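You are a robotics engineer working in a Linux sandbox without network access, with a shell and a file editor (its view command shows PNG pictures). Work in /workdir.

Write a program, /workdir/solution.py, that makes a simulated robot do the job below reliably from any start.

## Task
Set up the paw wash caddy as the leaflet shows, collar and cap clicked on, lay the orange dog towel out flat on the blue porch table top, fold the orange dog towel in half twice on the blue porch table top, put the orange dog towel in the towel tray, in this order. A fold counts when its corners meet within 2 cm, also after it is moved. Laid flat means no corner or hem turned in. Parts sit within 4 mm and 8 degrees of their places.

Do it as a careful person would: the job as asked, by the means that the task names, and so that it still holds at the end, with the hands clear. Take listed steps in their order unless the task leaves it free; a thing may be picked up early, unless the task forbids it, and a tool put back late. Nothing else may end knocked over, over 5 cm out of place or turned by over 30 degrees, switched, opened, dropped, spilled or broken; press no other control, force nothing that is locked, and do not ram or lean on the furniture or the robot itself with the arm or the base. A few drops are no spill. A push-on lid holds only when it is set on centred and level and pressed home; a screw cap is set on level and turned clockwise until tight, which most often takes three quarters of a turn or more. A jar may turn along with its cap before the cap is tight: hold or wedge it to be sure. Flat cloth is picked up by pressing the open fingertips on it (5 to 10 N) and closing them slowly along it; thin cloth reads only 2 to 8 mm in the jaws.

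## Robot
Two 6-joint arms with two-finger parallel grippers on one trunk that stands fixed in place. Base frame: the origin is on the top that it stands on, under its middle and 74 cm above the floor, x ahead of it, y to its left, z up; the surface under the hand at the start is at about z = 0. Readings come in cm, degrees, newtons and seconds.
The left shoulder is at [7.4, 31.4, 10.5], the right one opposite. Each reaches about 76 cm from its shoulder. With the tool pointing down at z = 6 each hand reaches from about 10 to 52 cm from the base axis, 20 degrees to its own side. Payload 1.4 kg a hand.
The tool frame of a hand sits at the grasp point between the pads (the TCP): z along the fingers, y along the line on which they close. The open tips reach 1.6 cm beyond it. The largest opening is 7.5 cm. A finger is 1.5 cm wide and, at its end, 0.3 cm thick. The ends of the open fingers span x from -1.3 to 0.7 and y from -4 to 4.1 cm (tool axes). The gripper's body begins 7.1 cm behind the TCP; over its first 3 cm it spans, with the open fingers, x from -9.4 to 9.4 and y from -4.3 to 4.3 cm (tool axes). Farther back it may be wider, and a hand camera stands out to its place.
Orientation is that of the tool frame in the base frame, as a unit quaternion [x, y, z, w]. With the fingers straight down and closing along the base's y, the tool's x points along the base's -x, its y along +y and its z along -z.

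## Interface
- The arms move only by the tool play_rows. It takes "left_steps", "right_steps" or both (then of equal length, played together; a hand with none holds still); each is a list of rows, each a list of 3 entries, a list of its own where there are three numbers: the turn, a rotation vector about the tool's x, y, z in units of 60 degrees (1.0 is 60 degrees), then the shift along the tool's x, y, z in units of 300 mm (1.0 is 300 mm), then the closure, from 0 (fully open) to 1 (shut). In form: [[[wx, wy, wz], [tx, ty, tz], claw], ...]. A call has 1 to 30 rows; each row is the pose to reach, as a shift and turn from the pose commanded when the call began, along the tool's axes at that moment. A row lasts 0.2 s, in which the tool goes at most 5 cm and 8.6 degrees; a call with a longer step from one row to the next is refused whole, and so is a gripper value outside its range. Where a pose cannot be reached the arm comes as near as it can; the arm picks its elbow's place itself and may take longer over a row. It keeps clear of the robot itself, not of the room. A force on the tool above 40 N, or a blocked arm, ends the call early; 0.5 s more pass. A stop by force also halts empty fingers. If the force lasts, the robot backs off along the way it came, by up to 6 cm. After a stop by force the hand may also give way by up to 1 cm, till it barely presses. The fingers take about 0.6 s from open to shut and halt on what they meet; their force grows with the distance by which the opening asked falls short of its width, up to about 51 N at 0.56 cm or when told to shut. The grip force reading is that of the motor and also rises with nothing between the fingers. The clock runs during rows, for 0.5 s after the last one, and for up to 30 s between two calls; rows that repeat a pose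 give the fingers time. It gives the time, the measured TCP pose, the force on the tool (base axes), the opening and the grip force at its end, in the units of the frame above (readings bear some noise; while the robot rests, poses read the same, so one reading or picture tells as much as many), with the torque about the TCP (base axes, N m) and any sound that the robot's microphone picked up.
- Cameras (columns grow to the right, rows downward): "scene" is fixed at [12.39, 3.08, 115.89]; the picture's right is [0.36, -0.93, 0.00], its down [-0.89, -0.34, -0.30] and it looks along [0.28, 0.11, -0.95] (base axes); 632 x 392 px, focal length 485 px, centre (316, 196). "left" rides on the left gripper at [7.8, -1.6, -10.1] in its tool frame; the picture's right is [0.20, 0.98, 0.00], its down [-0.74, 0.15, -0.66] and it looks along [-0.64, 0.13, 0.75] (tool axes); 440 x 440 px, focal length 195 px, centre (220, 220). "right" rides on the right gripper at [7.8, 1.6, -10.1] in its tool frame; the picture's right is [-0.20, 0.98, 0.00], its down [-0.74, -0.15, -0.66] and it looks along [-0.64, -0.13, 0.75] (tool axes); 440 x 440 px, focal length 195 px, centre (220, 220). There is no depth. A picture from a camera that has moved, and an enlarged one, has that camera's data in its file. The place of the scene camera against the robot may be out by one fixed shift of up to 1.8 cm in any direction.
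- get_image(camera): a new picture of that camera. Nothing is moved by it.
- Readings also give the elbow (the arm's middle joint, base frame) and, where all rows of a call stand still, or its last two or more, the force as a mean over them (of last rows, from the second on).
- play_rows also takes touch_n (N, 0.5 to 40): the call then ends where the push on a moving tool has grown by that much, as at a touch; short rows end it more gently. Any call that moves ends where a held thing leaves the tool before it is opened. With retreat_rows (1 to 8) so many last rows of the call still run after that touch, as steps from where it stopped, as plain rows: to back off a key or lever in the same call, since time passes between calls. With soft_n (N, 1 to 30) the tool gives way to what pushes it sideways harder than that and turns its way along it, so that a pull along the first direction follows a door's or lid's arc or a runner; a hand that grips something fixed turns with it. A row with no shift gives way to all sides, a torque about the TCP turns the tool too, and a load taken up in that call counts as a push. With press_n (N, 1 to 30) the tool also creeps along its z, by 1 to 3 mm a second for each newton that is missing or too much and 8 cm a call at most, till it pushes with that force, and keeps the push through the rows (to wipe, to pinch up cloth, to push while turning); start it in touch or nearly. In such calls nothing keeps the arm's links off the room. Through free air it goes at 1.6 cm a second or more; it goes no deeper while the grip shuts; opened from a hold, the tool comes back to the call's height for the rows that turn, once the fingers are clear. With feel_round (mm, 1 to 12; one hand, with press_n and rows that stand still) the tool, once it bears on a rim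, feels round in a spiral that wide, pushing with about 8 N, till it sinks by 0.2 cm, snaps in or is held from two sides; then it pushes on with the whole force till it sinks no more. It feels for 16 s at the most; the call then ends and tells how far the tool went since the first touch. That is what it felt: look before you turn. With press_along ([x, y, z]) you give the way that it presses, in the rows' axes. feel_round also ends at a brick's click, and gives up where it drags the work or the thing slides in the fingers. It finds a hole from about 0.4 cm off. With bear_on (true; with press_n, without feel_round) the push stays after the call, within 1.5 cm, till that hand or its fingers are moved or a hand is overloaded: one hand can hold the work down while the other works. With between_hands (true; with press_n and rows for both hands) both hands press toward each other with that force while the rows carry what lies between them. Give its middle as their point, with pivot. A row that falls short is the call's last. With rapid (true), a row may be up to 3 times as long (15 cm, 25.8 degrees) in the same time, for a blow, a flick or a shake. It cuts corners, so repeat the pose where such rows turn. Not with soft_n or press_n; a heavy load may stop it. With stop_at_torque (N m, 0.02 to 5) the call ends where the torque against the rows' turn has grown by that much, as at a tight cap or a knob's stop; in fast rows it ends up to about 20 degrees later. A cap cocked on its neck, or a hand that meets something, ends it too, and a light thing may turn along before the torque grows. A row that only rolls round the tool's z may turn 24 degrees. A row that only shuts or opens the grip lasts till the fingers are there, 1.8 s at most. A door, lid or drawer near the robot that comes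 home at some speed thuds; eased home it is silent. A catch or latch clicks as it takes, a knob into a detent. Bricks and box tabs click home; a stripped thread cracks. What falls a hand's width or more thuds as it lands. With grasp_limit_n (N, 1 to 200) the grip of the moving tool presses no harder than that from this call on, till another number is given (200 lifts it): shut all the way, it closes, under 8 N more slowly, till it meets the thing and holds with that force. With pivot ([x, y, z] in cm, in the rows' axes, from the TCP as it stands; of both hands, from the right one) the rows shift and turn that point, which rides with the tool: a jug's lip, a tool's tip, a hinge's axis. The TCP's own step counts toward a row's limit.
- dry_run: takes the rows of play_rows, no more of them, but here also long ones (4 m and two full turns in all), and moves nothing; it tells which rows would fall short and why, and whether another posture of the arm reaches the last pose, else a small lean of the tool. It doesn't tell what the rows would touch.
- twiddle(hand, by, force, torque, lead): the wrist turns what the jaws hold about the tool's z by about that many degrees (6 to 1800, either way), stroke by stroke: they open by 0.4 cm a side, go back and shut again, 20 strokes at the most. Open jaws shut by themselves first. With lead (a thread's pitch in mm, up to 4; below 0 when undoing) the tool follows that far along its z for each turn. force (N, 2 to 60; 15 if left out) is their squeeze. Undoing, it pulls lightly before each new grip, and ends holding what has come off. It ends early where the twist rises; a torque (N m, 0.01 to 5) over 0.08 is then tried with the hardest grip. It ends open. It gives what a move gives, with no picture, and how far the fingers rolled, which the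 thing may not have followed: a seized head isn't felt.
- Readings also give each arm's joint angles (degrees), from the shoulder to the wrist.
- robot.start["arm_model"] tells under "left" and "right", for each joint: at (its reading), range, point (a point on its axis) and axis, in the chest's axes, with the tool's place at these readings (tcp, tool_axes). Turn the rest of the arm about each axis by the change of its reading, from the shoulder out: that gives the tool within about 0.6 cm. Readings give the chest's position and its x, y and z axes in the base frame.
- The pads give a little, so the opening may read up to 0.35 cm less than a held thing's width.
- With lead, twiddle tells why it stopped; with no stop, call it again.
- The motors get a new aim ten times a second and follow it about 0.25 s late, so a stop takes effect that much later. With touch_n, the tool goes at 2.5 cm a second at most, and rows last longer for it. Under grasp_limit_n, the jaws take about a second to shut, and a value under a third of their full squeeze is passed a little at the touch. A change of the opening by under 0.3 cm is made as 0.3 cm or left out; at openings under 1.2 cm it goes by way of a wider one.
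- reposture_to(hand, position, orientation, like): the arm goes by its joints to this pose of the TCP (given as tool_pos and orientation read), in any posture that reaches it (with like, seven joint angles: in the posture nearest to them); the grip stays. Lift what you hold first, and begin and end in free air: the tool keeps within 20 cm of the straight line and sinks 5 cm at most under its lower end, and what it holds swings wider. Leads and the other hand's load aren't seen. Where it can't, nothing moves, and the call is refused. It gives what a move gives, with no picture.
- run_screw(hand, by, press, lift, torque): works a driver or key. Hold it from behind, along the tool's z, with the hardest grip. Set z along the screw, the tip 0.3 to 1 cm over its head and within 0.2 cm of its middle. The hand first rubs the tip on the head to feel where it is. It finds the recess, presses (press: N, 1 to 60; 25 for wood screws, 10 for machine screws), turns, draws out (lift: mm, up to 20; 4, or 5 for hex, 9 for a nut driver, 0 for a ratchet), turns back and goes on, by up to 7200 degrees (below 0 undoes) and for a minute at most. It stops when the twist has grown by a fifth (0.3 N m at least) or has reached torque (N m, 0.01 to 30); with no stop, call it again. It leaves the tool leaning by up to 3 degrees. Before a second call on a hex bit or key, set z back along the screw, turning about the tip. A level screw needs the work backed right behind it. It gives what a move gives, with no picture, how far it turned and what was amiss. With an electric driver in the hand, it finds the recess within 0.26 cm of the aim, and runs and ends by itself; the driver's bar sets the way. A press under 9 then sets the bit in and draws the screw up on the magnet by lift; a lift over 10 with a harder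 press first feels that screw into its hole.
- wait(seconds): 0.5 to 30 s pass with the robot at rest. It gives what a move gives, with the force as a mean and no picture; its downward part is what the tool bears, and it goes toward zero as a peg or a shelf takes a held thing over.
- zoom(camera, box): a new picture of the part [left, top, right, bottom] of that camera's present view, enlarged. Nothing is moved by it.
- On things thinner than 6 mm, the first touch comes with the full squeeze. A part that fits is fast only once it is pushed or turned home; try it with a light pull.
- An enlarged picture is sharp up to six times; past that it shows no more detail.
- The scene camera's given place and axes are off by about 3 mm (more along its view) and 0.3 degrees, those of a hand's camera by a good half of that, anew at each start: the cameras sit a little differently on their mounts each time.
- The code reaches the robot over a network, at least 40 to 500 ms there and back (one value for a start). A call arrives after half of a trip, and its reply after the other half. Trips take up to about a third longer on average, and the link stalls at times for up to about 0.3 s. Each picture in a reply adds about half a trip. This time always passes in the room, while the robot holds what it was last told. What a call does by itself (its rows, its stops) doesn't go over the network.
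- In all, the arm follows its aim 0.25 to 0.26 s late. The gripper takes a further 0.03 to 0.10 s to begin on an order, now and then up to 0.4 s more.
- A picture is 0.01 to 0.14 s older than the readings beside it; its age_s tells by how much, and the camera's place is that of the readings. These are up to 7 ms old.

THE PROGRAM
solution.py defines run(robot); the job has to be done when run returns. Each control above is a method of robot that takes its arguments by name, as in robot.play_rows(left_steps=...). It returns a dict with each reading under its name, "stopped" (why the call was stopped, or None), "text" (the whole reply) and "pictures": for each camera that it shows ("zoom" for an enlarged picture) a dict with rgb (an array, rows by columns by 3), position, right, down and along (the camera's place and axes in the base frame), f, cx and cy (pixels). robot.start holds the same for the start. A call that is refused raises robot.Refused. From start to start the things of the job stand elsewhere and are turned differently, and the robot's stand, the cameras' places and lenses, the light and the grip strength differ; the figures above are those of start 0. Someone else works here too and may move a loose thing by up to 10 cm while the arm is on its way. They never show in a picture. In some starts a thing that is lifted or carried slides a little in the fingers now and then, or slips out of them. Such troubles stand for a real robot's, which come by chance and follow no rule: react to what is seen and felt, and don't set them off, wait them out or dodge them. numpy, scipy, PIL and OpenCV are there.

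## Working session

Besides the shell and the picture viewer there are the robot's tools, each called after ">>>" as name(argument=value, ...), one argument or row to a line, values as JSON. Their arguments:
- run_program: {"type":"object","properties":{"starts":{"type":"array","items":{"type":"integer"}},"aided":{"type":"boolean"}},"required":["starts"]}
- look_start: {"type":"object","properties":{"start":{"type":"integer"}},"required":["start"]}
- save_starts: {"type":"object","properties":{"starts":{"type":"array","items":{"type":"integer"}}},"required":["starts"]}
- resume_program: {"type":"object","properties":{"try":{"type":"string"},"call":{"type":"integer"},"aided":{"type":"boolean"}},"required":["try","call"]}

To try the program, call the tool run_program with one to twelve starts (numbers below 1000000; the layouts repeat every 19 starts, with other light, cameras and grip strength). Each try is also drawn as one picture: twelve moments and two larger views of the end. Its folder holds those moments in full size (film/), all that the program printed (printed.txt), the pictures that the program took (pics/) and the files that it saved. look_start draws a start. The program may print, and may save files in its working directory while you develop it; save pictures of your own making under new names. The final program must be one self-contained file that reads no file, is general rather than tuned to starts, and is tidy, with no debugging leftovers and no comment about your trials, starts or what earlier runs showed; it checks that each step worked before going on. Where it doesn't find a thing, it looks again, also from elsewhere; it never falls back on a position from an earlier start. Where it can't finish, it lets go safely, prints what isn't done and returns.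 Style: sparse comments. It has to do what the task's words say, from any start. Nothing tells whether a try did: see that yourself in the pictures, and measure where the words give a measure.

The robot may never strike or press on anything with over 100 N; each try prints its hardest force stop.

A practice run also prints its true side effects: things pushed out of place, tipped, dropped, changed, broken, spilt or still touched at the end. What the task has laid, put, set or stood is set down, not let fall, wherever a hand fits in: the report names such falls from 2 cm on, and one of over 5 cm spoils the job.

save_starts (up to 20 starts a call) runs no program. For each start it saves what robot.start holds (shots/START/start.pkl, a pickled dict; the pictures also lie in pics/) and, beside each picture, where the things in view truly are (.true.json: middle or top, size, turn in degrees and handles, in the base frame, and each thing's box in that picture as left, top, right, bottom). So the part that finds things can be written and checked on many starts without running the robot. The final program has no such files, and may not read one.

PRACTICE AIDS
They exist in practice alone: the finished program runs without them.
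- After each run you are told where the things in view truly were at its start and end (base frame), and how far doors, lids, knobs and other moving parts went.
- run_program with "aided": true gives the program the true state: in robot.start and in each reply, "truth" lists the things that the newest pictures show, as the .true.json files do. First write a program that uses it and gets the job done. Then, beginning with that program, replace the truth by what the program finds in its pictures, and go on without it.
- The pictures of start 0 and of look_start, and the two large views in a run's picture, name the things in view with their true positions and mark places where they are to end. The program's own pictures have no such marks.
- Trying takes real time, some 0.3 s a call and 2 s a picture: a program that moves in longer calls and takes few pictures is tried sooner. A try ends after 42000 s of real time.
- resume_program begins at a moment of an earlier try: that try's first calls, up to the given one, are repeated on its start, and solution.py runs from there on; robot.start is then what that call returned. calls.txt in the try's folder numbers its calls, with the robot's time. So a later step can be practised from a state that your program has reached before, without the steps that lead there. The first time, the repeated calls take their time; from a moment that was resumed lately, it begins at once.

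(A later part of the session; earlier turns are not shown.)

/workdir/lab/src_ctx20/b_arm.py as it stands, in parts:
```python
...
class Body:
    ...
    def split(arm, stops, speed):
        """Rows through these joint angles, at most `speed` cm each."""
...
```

View /workdir/runs/147_start300/film.png

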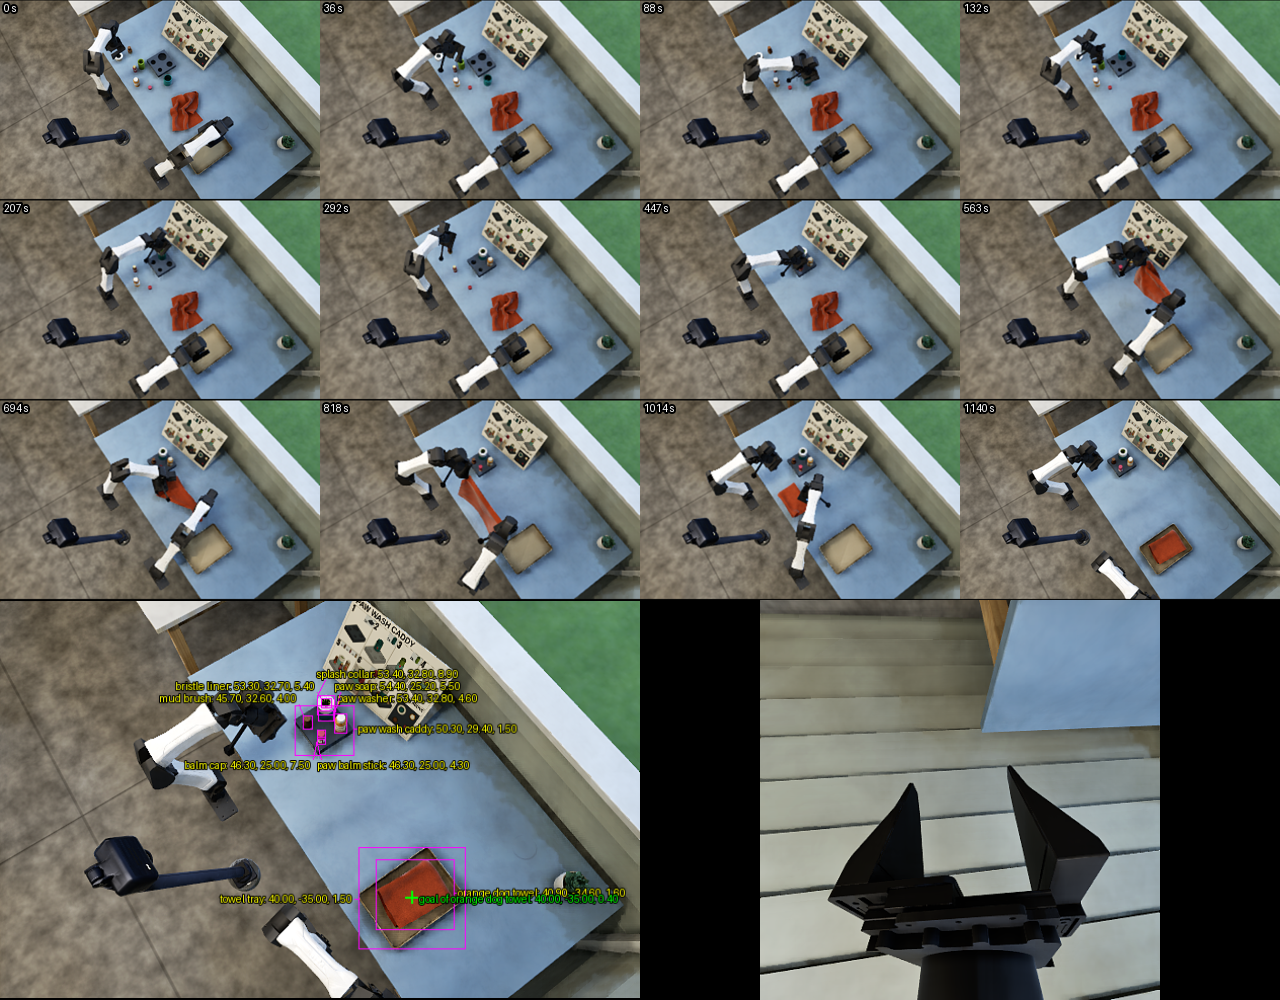

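```bash
cd /workdir && cat runs/147_start301/printed.txt | head -120; echo; for s in 300 301 302 303 304 305 306 307 308 309 310 311; do echo "== $s"; cat runs/147_start$s/printed.txt | sed -E 's/[0-9]+(\.[0-9]+)?/N/g' | sort | uniq -c | sort -rn; done
```

```text
Fold 1: 2 corners within 0.32 cm
Fold 1: 2 corners within 0.67 cm
Fold 2: 4 corners within 3.14 cm
Folding the towel begins again after this: the corners do not meet
Fold 1: 2 corners within 2.08 cm
Folding the towel begins again after this: the corners do not meet
Fold 1: 2 corners within 1.61 cm
Fold 1: 2 corners within 0.45 cm
Fold 2: 3 corners within 1.77 cm
Tray: 4 corners within 2.09 cm
Folding the towel begins again after this: the corners do not meet
Fold 1: 2 corners within 1.70 cm
Fold 1: 1 corners within 0.00 cm
Fold 2: 2 corners within 1.04 cm
Folding the towel begins again after this: the corners do not meet
Fold 1: 1 corners within 0.00 cm
Folding the towel begins again after this: the corners do not meet
Fold 1: 2 corners within 1.20 cm
Fold 1: 2 corners within 0.14 cm
Fold 2: 4 corners within 0.98 cm
Tray: 3 corners within 0.98 cm
Folding the towel begins again after this: the corners do not meet
Fold 1: 2 corners within 1.42 cm
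Fold 1: 1 corners within 0.00 cm
Fold 2: 3 corners within 2.47 cm
Folding the towel begins again after this: the corners do not meet
Spreading the towel goes on after this: the fingers missed the towel
Fold 1: 2 corners within 1.70 cm
Fold 1: 1 corners within 0.00 cm
Fold 2: 4 corners within 0.58 cm
Tray: 4 corners within 2.15 cm
Folding the towel begins again after this: the corners do not meet
Fold 1: 2 corners within 1.00 cm
Fold 1: 1 corners within 0.00 cm
Fold 2: 4 corners within 3.21 cm
Folding the towel begins again after this: the corners do not meet
Fold 1: 1 corners within 0.00 cm
Folding the towel begins again after this: the corners do not meet
Fold 1: 2 corners within 0.42 cm
Fold 1: 2 corners within 0.72 cm
Fold 2: 3 corners within 3.11 cm
Folding the towel begins again after this: the corners do not meet
Fold 1: 2 corners within 1.94 cm
Folding the towel begins again after this: the corners do not meet
Fold 1: 1 corners within 0.00 cm
Folding the towel begins again after this: the corners do not meet
Fold 1: 2 corners within 1.36 cm
Fold 1: 2 corners within 0.60 cm
Fold 2: 3 corners within 1.43 cm
Tray: 3 corners within 1.70 cm
Folding the towel begins again after this: the corners do not meet
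Fold 1: 2 corners within 1.92 cm
Fold 1: 1 corners within 0.00 cm
Fold 2: 3 corners within 2.01 cm
Folding the towel begins again after this: the corners do not meet
Spreading the towel goes on after this: the fingers missed the towel
Fold 1: 2 corners within 2.12 cm
Folding the towel begins again after this: the corners do not meet
Fold 1: 2 corners within 1.21 cm
Fold 1: 1 corners within 0.00 cm
Fold 2: 3 corners within 2.41 cm
Folding the towel begins again after this: the corners do not meet
Spreading the towel goes on after this: the fingers missed the towel
Fold 1: 2 corners within 1.84 cm
Fold 1: 1 corners within 0.00 cm
Fold 2: 3 corners within 1.62 cm
Tray: 4 corners within 1.92 cm
Folding the towel begins again after this: the corners do not meet
Fold 1: 2 corners within 2.44 cm
Folding the towel begins again after this: the corners do not meet
Fold 1: 2 corners within 0.32 cm
Fold 1: 2 corners within 0.40 cm
Fold 2: 4 corners within 1.49 cm
Tray: 4 corners within 1.62 cm
Done: setting up the caddy, laying the towel flat, the first fold, the second fold, putting the towel in the tray

== 300
      3 Fold N: N corners within N cm
      1 Tray: N corners within N cm
      1 Spreading the towel goes on after this: the towel slipped out of the fingers
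      1 Done: setting up the caddy, laying the towel flat, the first fold, the second fold, putting the towel in the tray
== 301
     46 Fold N: N corners within N cm
     19 Folding the towel begins again after this: the corners do not meet
      6 Tray: N corners within N cm
      3 Spreading the towel goes on after this: the fingers missed the towel
      1 Done: setting up the caddy, laying the towel flat, the first fold, the second fold, putting the towel in the tray
== 302
      7 Fold N: N corners within N cm
      2 Tray: N corners within N cm
      2 Folding the towel begins again after this: the corners do not meet
      1 Spreading the towel goes on after this: the fingers missed the towel
      1 Done: setting up the caddy, laying the towel flat, the first fold, the second fold, putting the towel in the tray
== 303
     32 Fold N: N corners within N cm
     11 Folding the towel begins again after this: the corners do not meet
      2 Tray: N corners within N cm
      1 Spreading the towel goes on after this: the towel slipped out of the fingers
      1 Spreading the towel goes on after this: the left hand cannot reach [N. N.  N.]
      1 Spreading the towel goes on after this: the fingers missed the towel
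      1 Done: setting up the caddy, laying the towel flat, the first fold, the second fold, putting the towel in the tray
== 304
     14 Fold N: N corners within N cm
      5 Folding the towel begins again after this: the corners do not meet
      1 Tray: N corners within N cm
      1 Spreading the towel goes on after this: the fingers missed the towel
      1 Done: setting up the caddy, laying the towel flat, the first fold, the second fold, putting the towel in the tray
== 305
      3 Fold N: N corners within N cm
      1 Tray: N corners within N cm
      1 Spreading the towel goes on after this: the towel slipped out of the fingers
      1 Done: setting up the caddy, laying the towel flat, the first fold, the second fold, putting the towel in the tray
== 306
      9 Fold N: N corners within N cm
      2 Tray: N corners within N cm
      2 Folding the towel begins again after this: the corners do not meet
      1 Done: setting up the caddy, laying the towel flat, the first fold, the second fold, putting the towel in the tray
== 307
      6 Fold N: N corners within N cm
      1 Tray: N corners within N cm
      1 Spreading the towel goes on after this: the fingers missed the towel
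      1 Folding the towel begins again after this: the corners do not meet
      1 Fitting the liner goes on after this: the left hand cannot reach [N. N. N.]
      1 Done: setting up the caddy, laying the towel flat, the first fold, the second fold, putting the towel in the tray
== 308
      5 Fold N: N corners within N cm
      2 Spreading the towel goes on after this: the fingers missed the towel
      2 Folding the towel begins again after this: the corners do not meet
      1 Tray: N corners within N cm
      1 Spreading the towel goes on after this: the towel slipped out of the fingers
      1 Done: setting up the caddy, laying the towel flat, the first fold, the second fold, putting the towel in the tray
== 309
     13 Fold N: N corners within N cm
      4 Tray: N corners within N cm
      4 Folding the towel begins again after this: the fold is not straight
      4 Folding the towel begins again after this: the corners do not meet
      2 Spreading the towel goes on after this: the towel slipped out of the fingers
      1 Spreading the towel goes on after this: the fingers missed the towel
      1 Done: setting up the caddy, laying the towel flat, the first fold, the second fold, putting the towel in the tray
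== 310
     12 Fold N: N corners within N cm
      4 Tray: N corners within N cm
      3 Folding the towel begins again after this: the corners do not meet
      1 Spreading the towel goes on after this: the fingers missed the towel
      1 Fitting the cap goes on after this: a part was moved
      1 Done: setting up the caddy, laying the towel flat, the first fold, the second fold, putting the towel in the tray
== 311
      6 Fold N: N corners within N cm
      1 Tray: N corners within N cm
      1 Folding the towel begins again after this: the corners do not meet
      1 Done: setting up the caddy, laying the towel flat, the first fold, the second fold, putting the towel in the tray
```

```bash
cd /workdir && grep -nE "open\(|truth|pickle|imwrite|\.save\(|np\.load|sleep|dbg|TODO" solution.py | head; echo ---; grep -nE "^(import|from) " solution.py; echo ---; grep -c "#" solution.py; grep -niE "#.*(trial|start [0-9]|run [0-9]|earlier run)" solution.py; echo ---; ls runs/147_start300/pics | tail -5; ls runs/147_start300/film; ls runs/147_start300/pics | grep -c true; ls tools
```

```text
1742:    def is_open(view, name, T, end):
1765:        return not self.lies(name) and np.mean([self.is_open(e.view, name, T, 1) for e, T in zip(views, poses)]) > 0.5
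1784:        if name in MOUTHS and self.is_open(view, name, T, end) != (end != (name in LIDS)):
---
2:import collections
3:import copy
4:import itertools
6:import cv2
7:import numpy as np
8:from scipy import ndimage
9:from scipy.spatial.transform import Rotation
---
15
---
613_zoom.png
615_zoom.json
615_zoom.png
617_zoom.json
617_zoom.png
00_0s.png
01_36s.png
02_88s.png
03_132s.png
04_207s.png
05_292s.png
06_447s.png
07_563s.png
08_694s.png
09_818s.png
10_1014s.png
11_1140s.png
0
P.pkl
build.py
ck.py
closes.py
cv1.py
cv2_.py
cv3.py
cv4.py
cv5.py
cv6.py
cv7.py
cyc.py
cyc2.py
ed.py
f.sh
f1.py
f2.py
f3.py
fit.py
folds.py
g.sh
kin.py
l.sh
lab.sh
lifts.py
lifts2.py
log.sh
modes.py
mont.py
pc.py
pl.py
pred.py
q.sh
r.sh
rel.py
resheet.py
rv.py
s.sh
sc.py
sh.py
sheets.py
show.sh
smoke.py
sol.py
st2.py
st3.py
st4.py
st5.py
stows.py
unused.py
vis.py
```

```bash
cd /workdir && cat tools/stows.py; echo ----; tail -n 12 runs/146_start170/printed.txt | cut -c1-400; ls lab | head -80
```

```text
import sys,re,glob,ast,numpy as np
np.set_printoptions(suppress=True,precision=1,floatmode='fixed',linewidth=200,sign=' ')
runs=sorted(glob.glob('/workdir/runs/*'))
runs=runs[-int(sys.argv[1][1:]):] if sys.argv[1][0]=='-' else [r for r in runs if re.search(sys.argv[1],r)]
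for R in runs:
    order=[0,1,2,3]; Q=None; g=''
    for l in open(R+'/log.txt'):
        if 'PARAMS' in l: print(l.split('] ',1)[1].strip()[:170])
        if re.search(r'\] (grip|opening)',l): g+=' '+l.split()[-1]
        if 'Error' in l or 'Failed:' in l: print(l.strip()[:150])
        m=re.search(r'TOWEL (\w+) (\[\[.*\]\])',l)
        if not m: continue
        c=np.array(ast.literal_eval(m.group(2))); st=m.group(1)
        if st=='flat': order=[int(np.argmax((c-c.mean(0))[:,:2]@d)) for d in ([-1,1],[1,1],[1,-1],[-1,-1])]
        P=c[order][:,:2]; P=P-P.mean(0); mx=np.linalg.norm(P[:,None]-P,axis=2).max()
        if st=='quarter': Q,mq,g=P,mx,''
        if st=='tray' and Q is not None:
            P=np.c_[-P[:,1],P[:,0]]
            print(R.split('/')[-1],'%.2f -> %.2f'%(mq,mx),'du',(P-Q)[:,0],'dv',(P-Q)[:,1],'z',c[order][:,2],'grip',g)
----
Spreading the towel goes on after this: the towel slipped out of the fingers
Spreading the towel goes on after this: the towel slipped out of the fingers
Stopped: lab time is up
b3.py
drop.py
drop2.py
edge.py
final_a.py
fold.py
limit.py
low.py
p1.py
pleat.py
restow.py
src_ctx18
src_ctx19
src_ctx20
```

```bash
cd /workdir && cat > /tmp/d3.py <<'E'
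import glob,re,ast,numpy as np,os
rows=[]
for R in sorted(glob.glob('/workdir/runs/*')):
    f=R+'/log.txt'
    if not os.path.exists(f): continue
    for l in open(f):
        m=re.search(r'TOWEL (\w+) (\[\[.*\]\])',l)
        if not m or m.group(1) not in('tray','quarter'): continue
        c=np.array(ast.literal_eval(m.group(2)))
        d2=np.linalg.norm(c[:,None,:2]-c[:,:2],axis=2).max(); d3=np.linalg.norm(c[:,None]-c,axis=2).max()
        rows.append((R.split('/')[-1],m.group(1),d2,d3,np.ptp(c[:,2])))
for st in('quarter','tray'):
    r=[x for x in rows if x[1]==st and x[2]<1.85]
    a=np.array([x[2:] for x in r])
    print(st,len(r),'dz mean %.2f max %.2f'%(a[:,2].mean(),a[:,2].max()),'d3-d2 mean %.2f p90 %.2f'%((a[:,1]-a[:,0]).mean(),np.percentile(a[:,1]-a[:,0],90)),'3D>2:',(a[:,1]>2).sum())
    for x in r[-25:]: print('  %s %.2f %.2f dz %.2f'%(x[0],*x[2:]))
E
python3 /tmp/d3.py
```

```text
quarter 143 dz mean 1.98 max 3.10 d3-d2 mean 0.89 p90 1.31 3D>2: 104
  145_start163 1.79 2.57 dz 2.10
  145_start163 1.44 2.39 dz 1.90
  145_start163 1.42 2.22 dz 1.70
  145_start163 1.84 2.57 dz 1.80
  145_start163 1.02 1.93 dz 1.80
  145_start163 1.50 2.20 dz 2.20
  145_start164 1.40 2.60 dz 2.20
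  146_start166 1.71 2.20 dz 1.80
  146_start166 1.30 2.27 dz 2.10
  146_start167 1.77 3.30 dz 2.80
  146_start168 1.14 2.13 dz 2.00
  146_start168 1.70 2.99 dz 2.60
  146_start168 1.71 2.29 dz 2.00
  146_start168 1.58 2.05 dz 1.80
  146_start169 0.64 1.82 dz 1.70
  146_start170 1.71 2.17 dz 1.80
  146_start171 0.90 1.79 dz 1.70
  146_start171 1.04 1.66 dz 1.60
  146_start171 1.43 2.88 dz 2.60
  146_start172 1.58 1.88 dz 1.70
  146_start172 1.51 2.39 dz 2.00
  146_start173 1.48 1.96 dz 1.80
  146_start176 1.84 2.88 dz 2.70
  146_start176 1.65 2.95 dz 2.50
  146_start177 1.58 2.59 dz 2.40
tray 35 dz mean 1.86 max 2.60 d3-d2 mean 0.72 p90 1.08 3D>2: 24
  127_start109 1.33 2.16 dz 1.70
  129_start109 1.14 1.89 dz 1.60
  130_start109 1.24 1.93 dz 1.80
  131_start109 1.50 2.27 dz 2.10
  134_start122 1.81 2.68 dz 2.00
  136_start115 1.50 2.29 dz 1.80
  137_start132 1.66 1.76 dz 1.40
  137_start134 0.94 1.94 dz 1.70
  137_start135 1.68 2.06 dz 1.90
  137_start136 1.40 2.52 dz 2.30
  137_start137 1.68 1.96 dz 1.90
  137_start138 1.43 2.15 dz 1.90
  137_start139 1.06 1.90 dz 1.90
  141_start134 1.39 2.28 dz 2.10
  143_start145 1.63 2.22 dz 2.10
  143_start148 1.68 2.10 dz 1.90
  143_start153 0.81 1.97 dz 1.80
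  145_start154 1.40 2.35 dz 1.90
  145_start155 1.30 1.85 dz 1.70
  145_start156 1.08 2.17 dz 2.00
  145_start159 1.10 2.18 dz 1.90
  145_start160 1.44 2.01 dz 1.50
  145_start163 1.80 3.16 dz 2.60
  145_start163 1.50 2.12 dz 2.00
  145_start164 1.41 2.12 dz 2.00
```

```bash
cd /workdir && ls -la src lab/src_ctx20 2>/dev/null; wc -l src/*; cat tools/build.py; cat tools/lab.sh; ls -la --time-style=full-iso runs/147_start30{0,1}/printed.txt runs/147_start300/solution.py lab/final_a.py; python3 tools/stows.py '14[3-6]_' | cut -c1-170 | tail -40
```

```text
lab/src_ctx20:
total 184
drwxr-xr-x 2 agent agent  4096 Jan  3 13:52 .
drwxr-xr-x 5 agent agent  4096 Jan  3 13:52 ..
-rw-r--r-- 1 agent agent  3868 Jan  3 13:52 a_geom.py
-rw-r--r-- 1 agent agent 12768 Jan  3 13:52 b_arm.py
-rw-r--r-- 1 agent agent  2376 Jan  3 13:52 c_edges.py
-rw-r--r-- 1 agent agent  7566 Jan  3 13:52 d_caddy.py
-rw-r--r-- 1 agent agent  6870 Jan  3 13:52 dbg.py
-rw-r--r-- 1 agent agent  7666 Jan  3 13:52 e_parts.py
-rw-r--r-- 1 agent agent  8740 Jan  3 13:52 f_find.py
-rw-r--r-- 1 agent agent  8617 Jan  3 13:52 g_towel.py
-rw-r--r-- 1 agent agent  5999 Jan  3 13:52 h_stack.py
-rw-r--r-- 1 agent agent 16248 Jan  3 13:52 m_job.py
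-rw-r--r-- 1 agent agent 30191 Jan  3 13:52 n_fit.py
-rw-r--r-- 1 agent agent 12276 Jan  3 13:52 p_cloth.py
-rw-r--r-- 1 agent agent 10650 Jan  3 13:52 q_spread.py
-rw-r--r-- 1 agent agent 17068 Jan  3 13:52 r_fold.py
-rw-r--r-- 1 agent agent   965 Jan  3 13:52 s_run.py

src:
total 184
drwxr-xr-x  2 agent agent  4096 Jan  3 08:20 .
drwxr-xr-x 10 agent agent  4096 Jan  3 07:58 ..
-rw-r--r--  1 agent agent  3868 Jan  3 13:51 a_geom.py
-rw-r--r--  1 agent agent 12768 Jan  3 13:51 b_arm.py
-rw-r--r--  1 agent agent  2376 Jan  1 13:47 c_edges.py
-rw-r--r--  1 agent agent  7566 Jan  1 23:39 d_caddy.py
-rw-r--r--  1 agent agent  6870 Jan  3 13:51 dbg.py
-rw-r--r--  1 agent agent  7666 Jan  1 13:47 e_parts.py
-rw-r--r--  1 agent agent  8740 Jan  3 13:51 f_find.py
-rw-r--r--  1 agent agent  8617 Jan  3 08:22 g_towel.py
-rw-r--r--  1 agent agent  5999 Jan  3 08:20 h_stack.py
-rw-r--r--  1 agent agent 16248 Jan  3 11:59 m_job.py
-rw-r--r--  1 agent agent 30191 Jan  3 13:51 n_fit.py
-rw-r--r--  1 agent agent 12276 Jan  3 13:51 p_cloth.py
-rw-r--r--  1 agent agent 10650 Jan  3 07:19 q_spread.py
-rw-r--r--  1 agent agent 17068 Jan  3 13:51 r_fold.py
-rw-r--r--  1 agent agent   965 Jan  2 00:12 s_run.py
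   142 src/a_geom.py
   273 src/b_arm.py
    59 src/c_edges.py
   167 src/d_caddy.py
   182 src/dbg.py
   132 src/e_parts.py
   163 src/f_find.py
   148 src/g_towel.py
   106 src/h_stack.py
   310 src/m_job.py
   563 src/n_fit.py
   232 src/p_cloth.py
   189 src/q_spread.py
   290 src/r_fold.py
    29 src/s_run.py
  2985 total
import sys,glob,os
os.chdir('/workdir')
final='final' in sys.argv
extra=[a for a in sys.argv[1:] if a.endswith('.py')]
files=sorted(glob.glob('src/[a-z]_*.py'))
if not final: files.insert(1,'src/dbg.py')
out=[]
for f in files+extra:
    t=open(f).read().strip('\n')
    if final: t='\n'.join(l for l in t.split('\n') if '#DBG' not in l)
    out.append(t)
src='\n\n\n'.join(out)+'\n'
compile(src,'solution.py','exec')
open('solution.py' if 'lib' not in sys.argv else 'tools/sol.py','w').write(src.replace("open('log.txt', 'w')","sys.stdout").replace('import pickle, os','import sys, pickle, os') if 'lib' in sys.argv else src)
print(len(src.split('\n')),'lines')
import ast,collections
_c=collections.Counter()
for _n in ast.parse(open('/workdir/solution.py').read()).body:
    if isinstance(_n,ast.Assign): _c.update(x.id for x in ast.walk(_n.targets[0]) if isinstance(x,ast.Name))
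    elif hasattr(_n,'name'): _c[_n.name]+=1
if [k for k,v in _c.items() if v>1 and k!='run']: print('!!! DUPLICATE NAMES',[k for k,v in _c.items() if v>1])
#!/bin/bash
cd /workdir; date; F=""
for R in $(ls runs | tail -$1); do echo "== $R"; grep -hE "PARAMS|LAB|Error|Failed" runs/$R/log.txt | sed -E 's/^\[[^]]*\] *//; s/  +/ /g; s/array//g' | cut -c1-200; F="$F $(ls runs/$R/d*lab_left.jpg) $(ls runs/$R/d*lab_right.jpg)"; done
python3 tools/mont.py v/a.png ${2:-8} 0.55 $F
-rw-r--r-- 1 agent agent 138623 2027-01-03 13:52:11.861731528 +0000 lab/final_a.py
-rw-r--r-- 1 agent agent    321 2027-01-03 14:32:10.521266725 +0000 runs/147_start300/printed.txt
-rw-r--r-- 1 agent agent 138623 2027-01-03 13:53:20.474671478 +0000 runs/147_start300/solution.py
-rw-r--r-- 1 agent agent   3298 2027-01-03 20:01:15.297988381 +0000 runs/147_start301/printed.txt
145_start161 1.50 -> 2.15 du [-0.1  0.1 -0.2  0.2] dv [ 0.7  0.4 -1.3  0.1] z [ 1.7  2.9  0.7  1.2] grip  0.87 0.84 0.82
145_start161 1.33 -> 2.31 du [-0.8  0.2  0.8 -0.4] dv [-0.6  0.3  0.8 -0.5] z [ 1.6  2.7  0.8  1.0] grip  0.89 0.86 0.82
145_start161 1.80 -> 4.58 du [ 0.3  0.7 -1.4  0.3] dv [ 0.4  0.7 -1.3  0.2] z [ 2.0  2.5  0.7  0.8] grip  1.03 0.99 0.97
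raise RuntimeError('lab time is up')
RuntimeError: lab time is up
raise RuntimeError('lab time is up')
RuntimeError: lab time is up
145_start163 1.79 -> 2.86 du [-0.5  0.3  0.3 -0.1] dv [ 0.2  0.6 -0.2 -0.5] z [ 1.9  2.5  0.7  1.2] grip  1.01 0.98 0.96
145_start163 1.92 -> 1.80 du [-0.4  0.3  0.1 -0.1] dv [-0.0 -0.1 -0.3  0.4] z [ 1.8  3.3  0.7  1.3] grip  1.06 1.06 0.98
145_start163 1.44 -> 3.00 du [-0.2  0.7 -0.3 -0.3] dv [ 0.2  0.5 -0.7 -0.1] z [ 1.7  2.8  0.7  1.4] grip  0.91 0.89 0.84
145_start163 1.84 -> 3.11 du [-0.5  0.8  0.0 -0.3] dv [-0.6  0.8 -0.2 -0.2] z [ 2.0  3.1  0.7  1.5] grip  1.01 0.98 0.94
145_start163 1.02 -> 2.82 du [-0.1  0.3 -0.4  0.1] dv [ 0.4  1.0 -1.0 -0.2] z [ 1.9  2.5  0.7  1.2] grip  0.89 0.86 0.84
145_start163 1.90 -> 2.28 du [-0.2  0.5  0.0 -0.3] dv [ 0.1  0.0  0.3 -0.4] z [ 2.1  2.5  0.8  1.3] grip  0.86 0.84 0.82
145_start163 1.50 -> 1.50 du [-0.4  0.1  0.2 -0.1] dv [ 0.5 -0.1 -0.7  0.4] z [ 2.0  2.8  0.8  1.4] grip  0.89 0.86 0.84
145_start164 1.40 -> 1.41 du [-0.8  0.1  0.7 -0.1] dv [-0.4 -0.1  0.4  0.2] z [ 1.8  2.7  0.7  1.2] grip  0.94 0.9 0.9
<run_path>.Failed: the towel does not lie flat
raise RuntimeError('lab time is up')
RuntimeError: lab time is up
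raise RuntimeError('lab time is up')
RuntimeError: lab time is up
raise RuntimeError('lab time is up')
RuntimeError: lab time is up
raise RuntimeError('lab time is up')
RuntimeError: lab time is up
raise RuntimeError('lab time is up')
RuntimeError: lab time is up
raise RuntimeError('lab time is up')
RuntimeError: lab time is up
raise RuntimeError('lab time is up')
RuntimeError: lab time is up
raise RuntimeError('lab time is up')
RuntimeError: lab time is up
raise RuntimeError('lab time is up')
RuntimeError: lab time is up
raise RuntimeError('lab time is up')
RuntimeError: lab time is up
raise RuntimeError('lab time is up')
RuntimeError: lab time is up
raise RuntimeError('lab time is up')
RuntimeError: lab time is up
```

```bash
cd /workdir && grep -nE "^(class|def) |^    def " solution.py | sed -n '1,400p' | awk -F: '$1>1880'; ls *.md notes* 2>/dev/null
```

```text
1882:    def put(self, name):
1944:    def press(self, point):
1960:    def set_down(self):
1989:    def release(self, T):
1998:    def recover(self):
2016:    def assemble(self):
2041:def middle_of(grasp, z, opening):
2048:class Draper(Fitter):
2052:    def tip(self, arm):
2056:    def stances(self, arm, p, across, tilt, slack=20):
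2072:    def finger_pose(grasp, z, opening):
2075:    def hover(self, grasps, span):
2079:    def poise(self, grasps, span, z):
2083:    def pin(self, grasps, span, force, top):
2093:    def sweep(self, grasps, strokes, top):
2113:    def pinch(self, grasps):
2129:    def has_cloth(arm):
2132:    def carry(self, routes, speed=2.5):
2150:    def glide(self, routes, speed, openings=None):
2175:    def lead_through(self, routes, turns, speed=2.5):
2179:    def let_go(self, ways, span=SPAN, heights=(3, 9)):
2186:    def withdraw(self, arm):
2195:    def free_hands(self):
2217:    def cloth_view(self, arm=None, at=None, pad=0.0):
2229:    def look_into(self, arm, points, weights):
2241:    def see_towel(self, layers=1, area=TOWEL_AREA):
2270:class Spreader(Draper):
2273:    def choose_place(self):
2287:    def lay_route(self, outward, margin, half):
2296:    def comb_route(self):
2301:    def apart(self, poses):
2307:    def can_lay(self, arm, R, route):
2318:    def hanging(self, stops, turns):
2323:    def lift_route(self, tips, outward):
2333:    def plan_lift(self, sheet, ends, whim):
2363:    def hang_and_lay(self, grasps, turns, outward, margin):
2389:    def lies_ready(self, sheet):
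2395:    def fetch(self, sheet, whim):
2416:    def next_lift(self, sheet, shunned, whim):
2436:    def spread(self):
2476:class Folder(Spreader):
2479:    def __init__(self, robot):
2483:    def sight_corner(self, arm, guess, a, b, layers, slack=2.5):
2494:    def refine(self, arm, guess, *how):
2498:    def take_hem(self, corners, inward, along, layers):
2532:    def drop_hem(self, arms, way, layers):
2543:    def place_tips(self, goals, turns, speed=1.0):
2554:    def axes(C):
2559:    def fold_across(self, C):
2590:    def fold_along(self, C):
2622:    def find_tray(self):
2627:    def stow(self, C):
2643:    def sight_stack(self, arm, C, k, layers, floor=0.0):
2657:    def check_fold(self, layers, leeway):
2676:    def check_tray(self, leeway):
2690:    def step(self, move, layers, leeway):
2701:    def put_towel_away(self):
2723:def give_up(worker):
2734:def run(robot):
```

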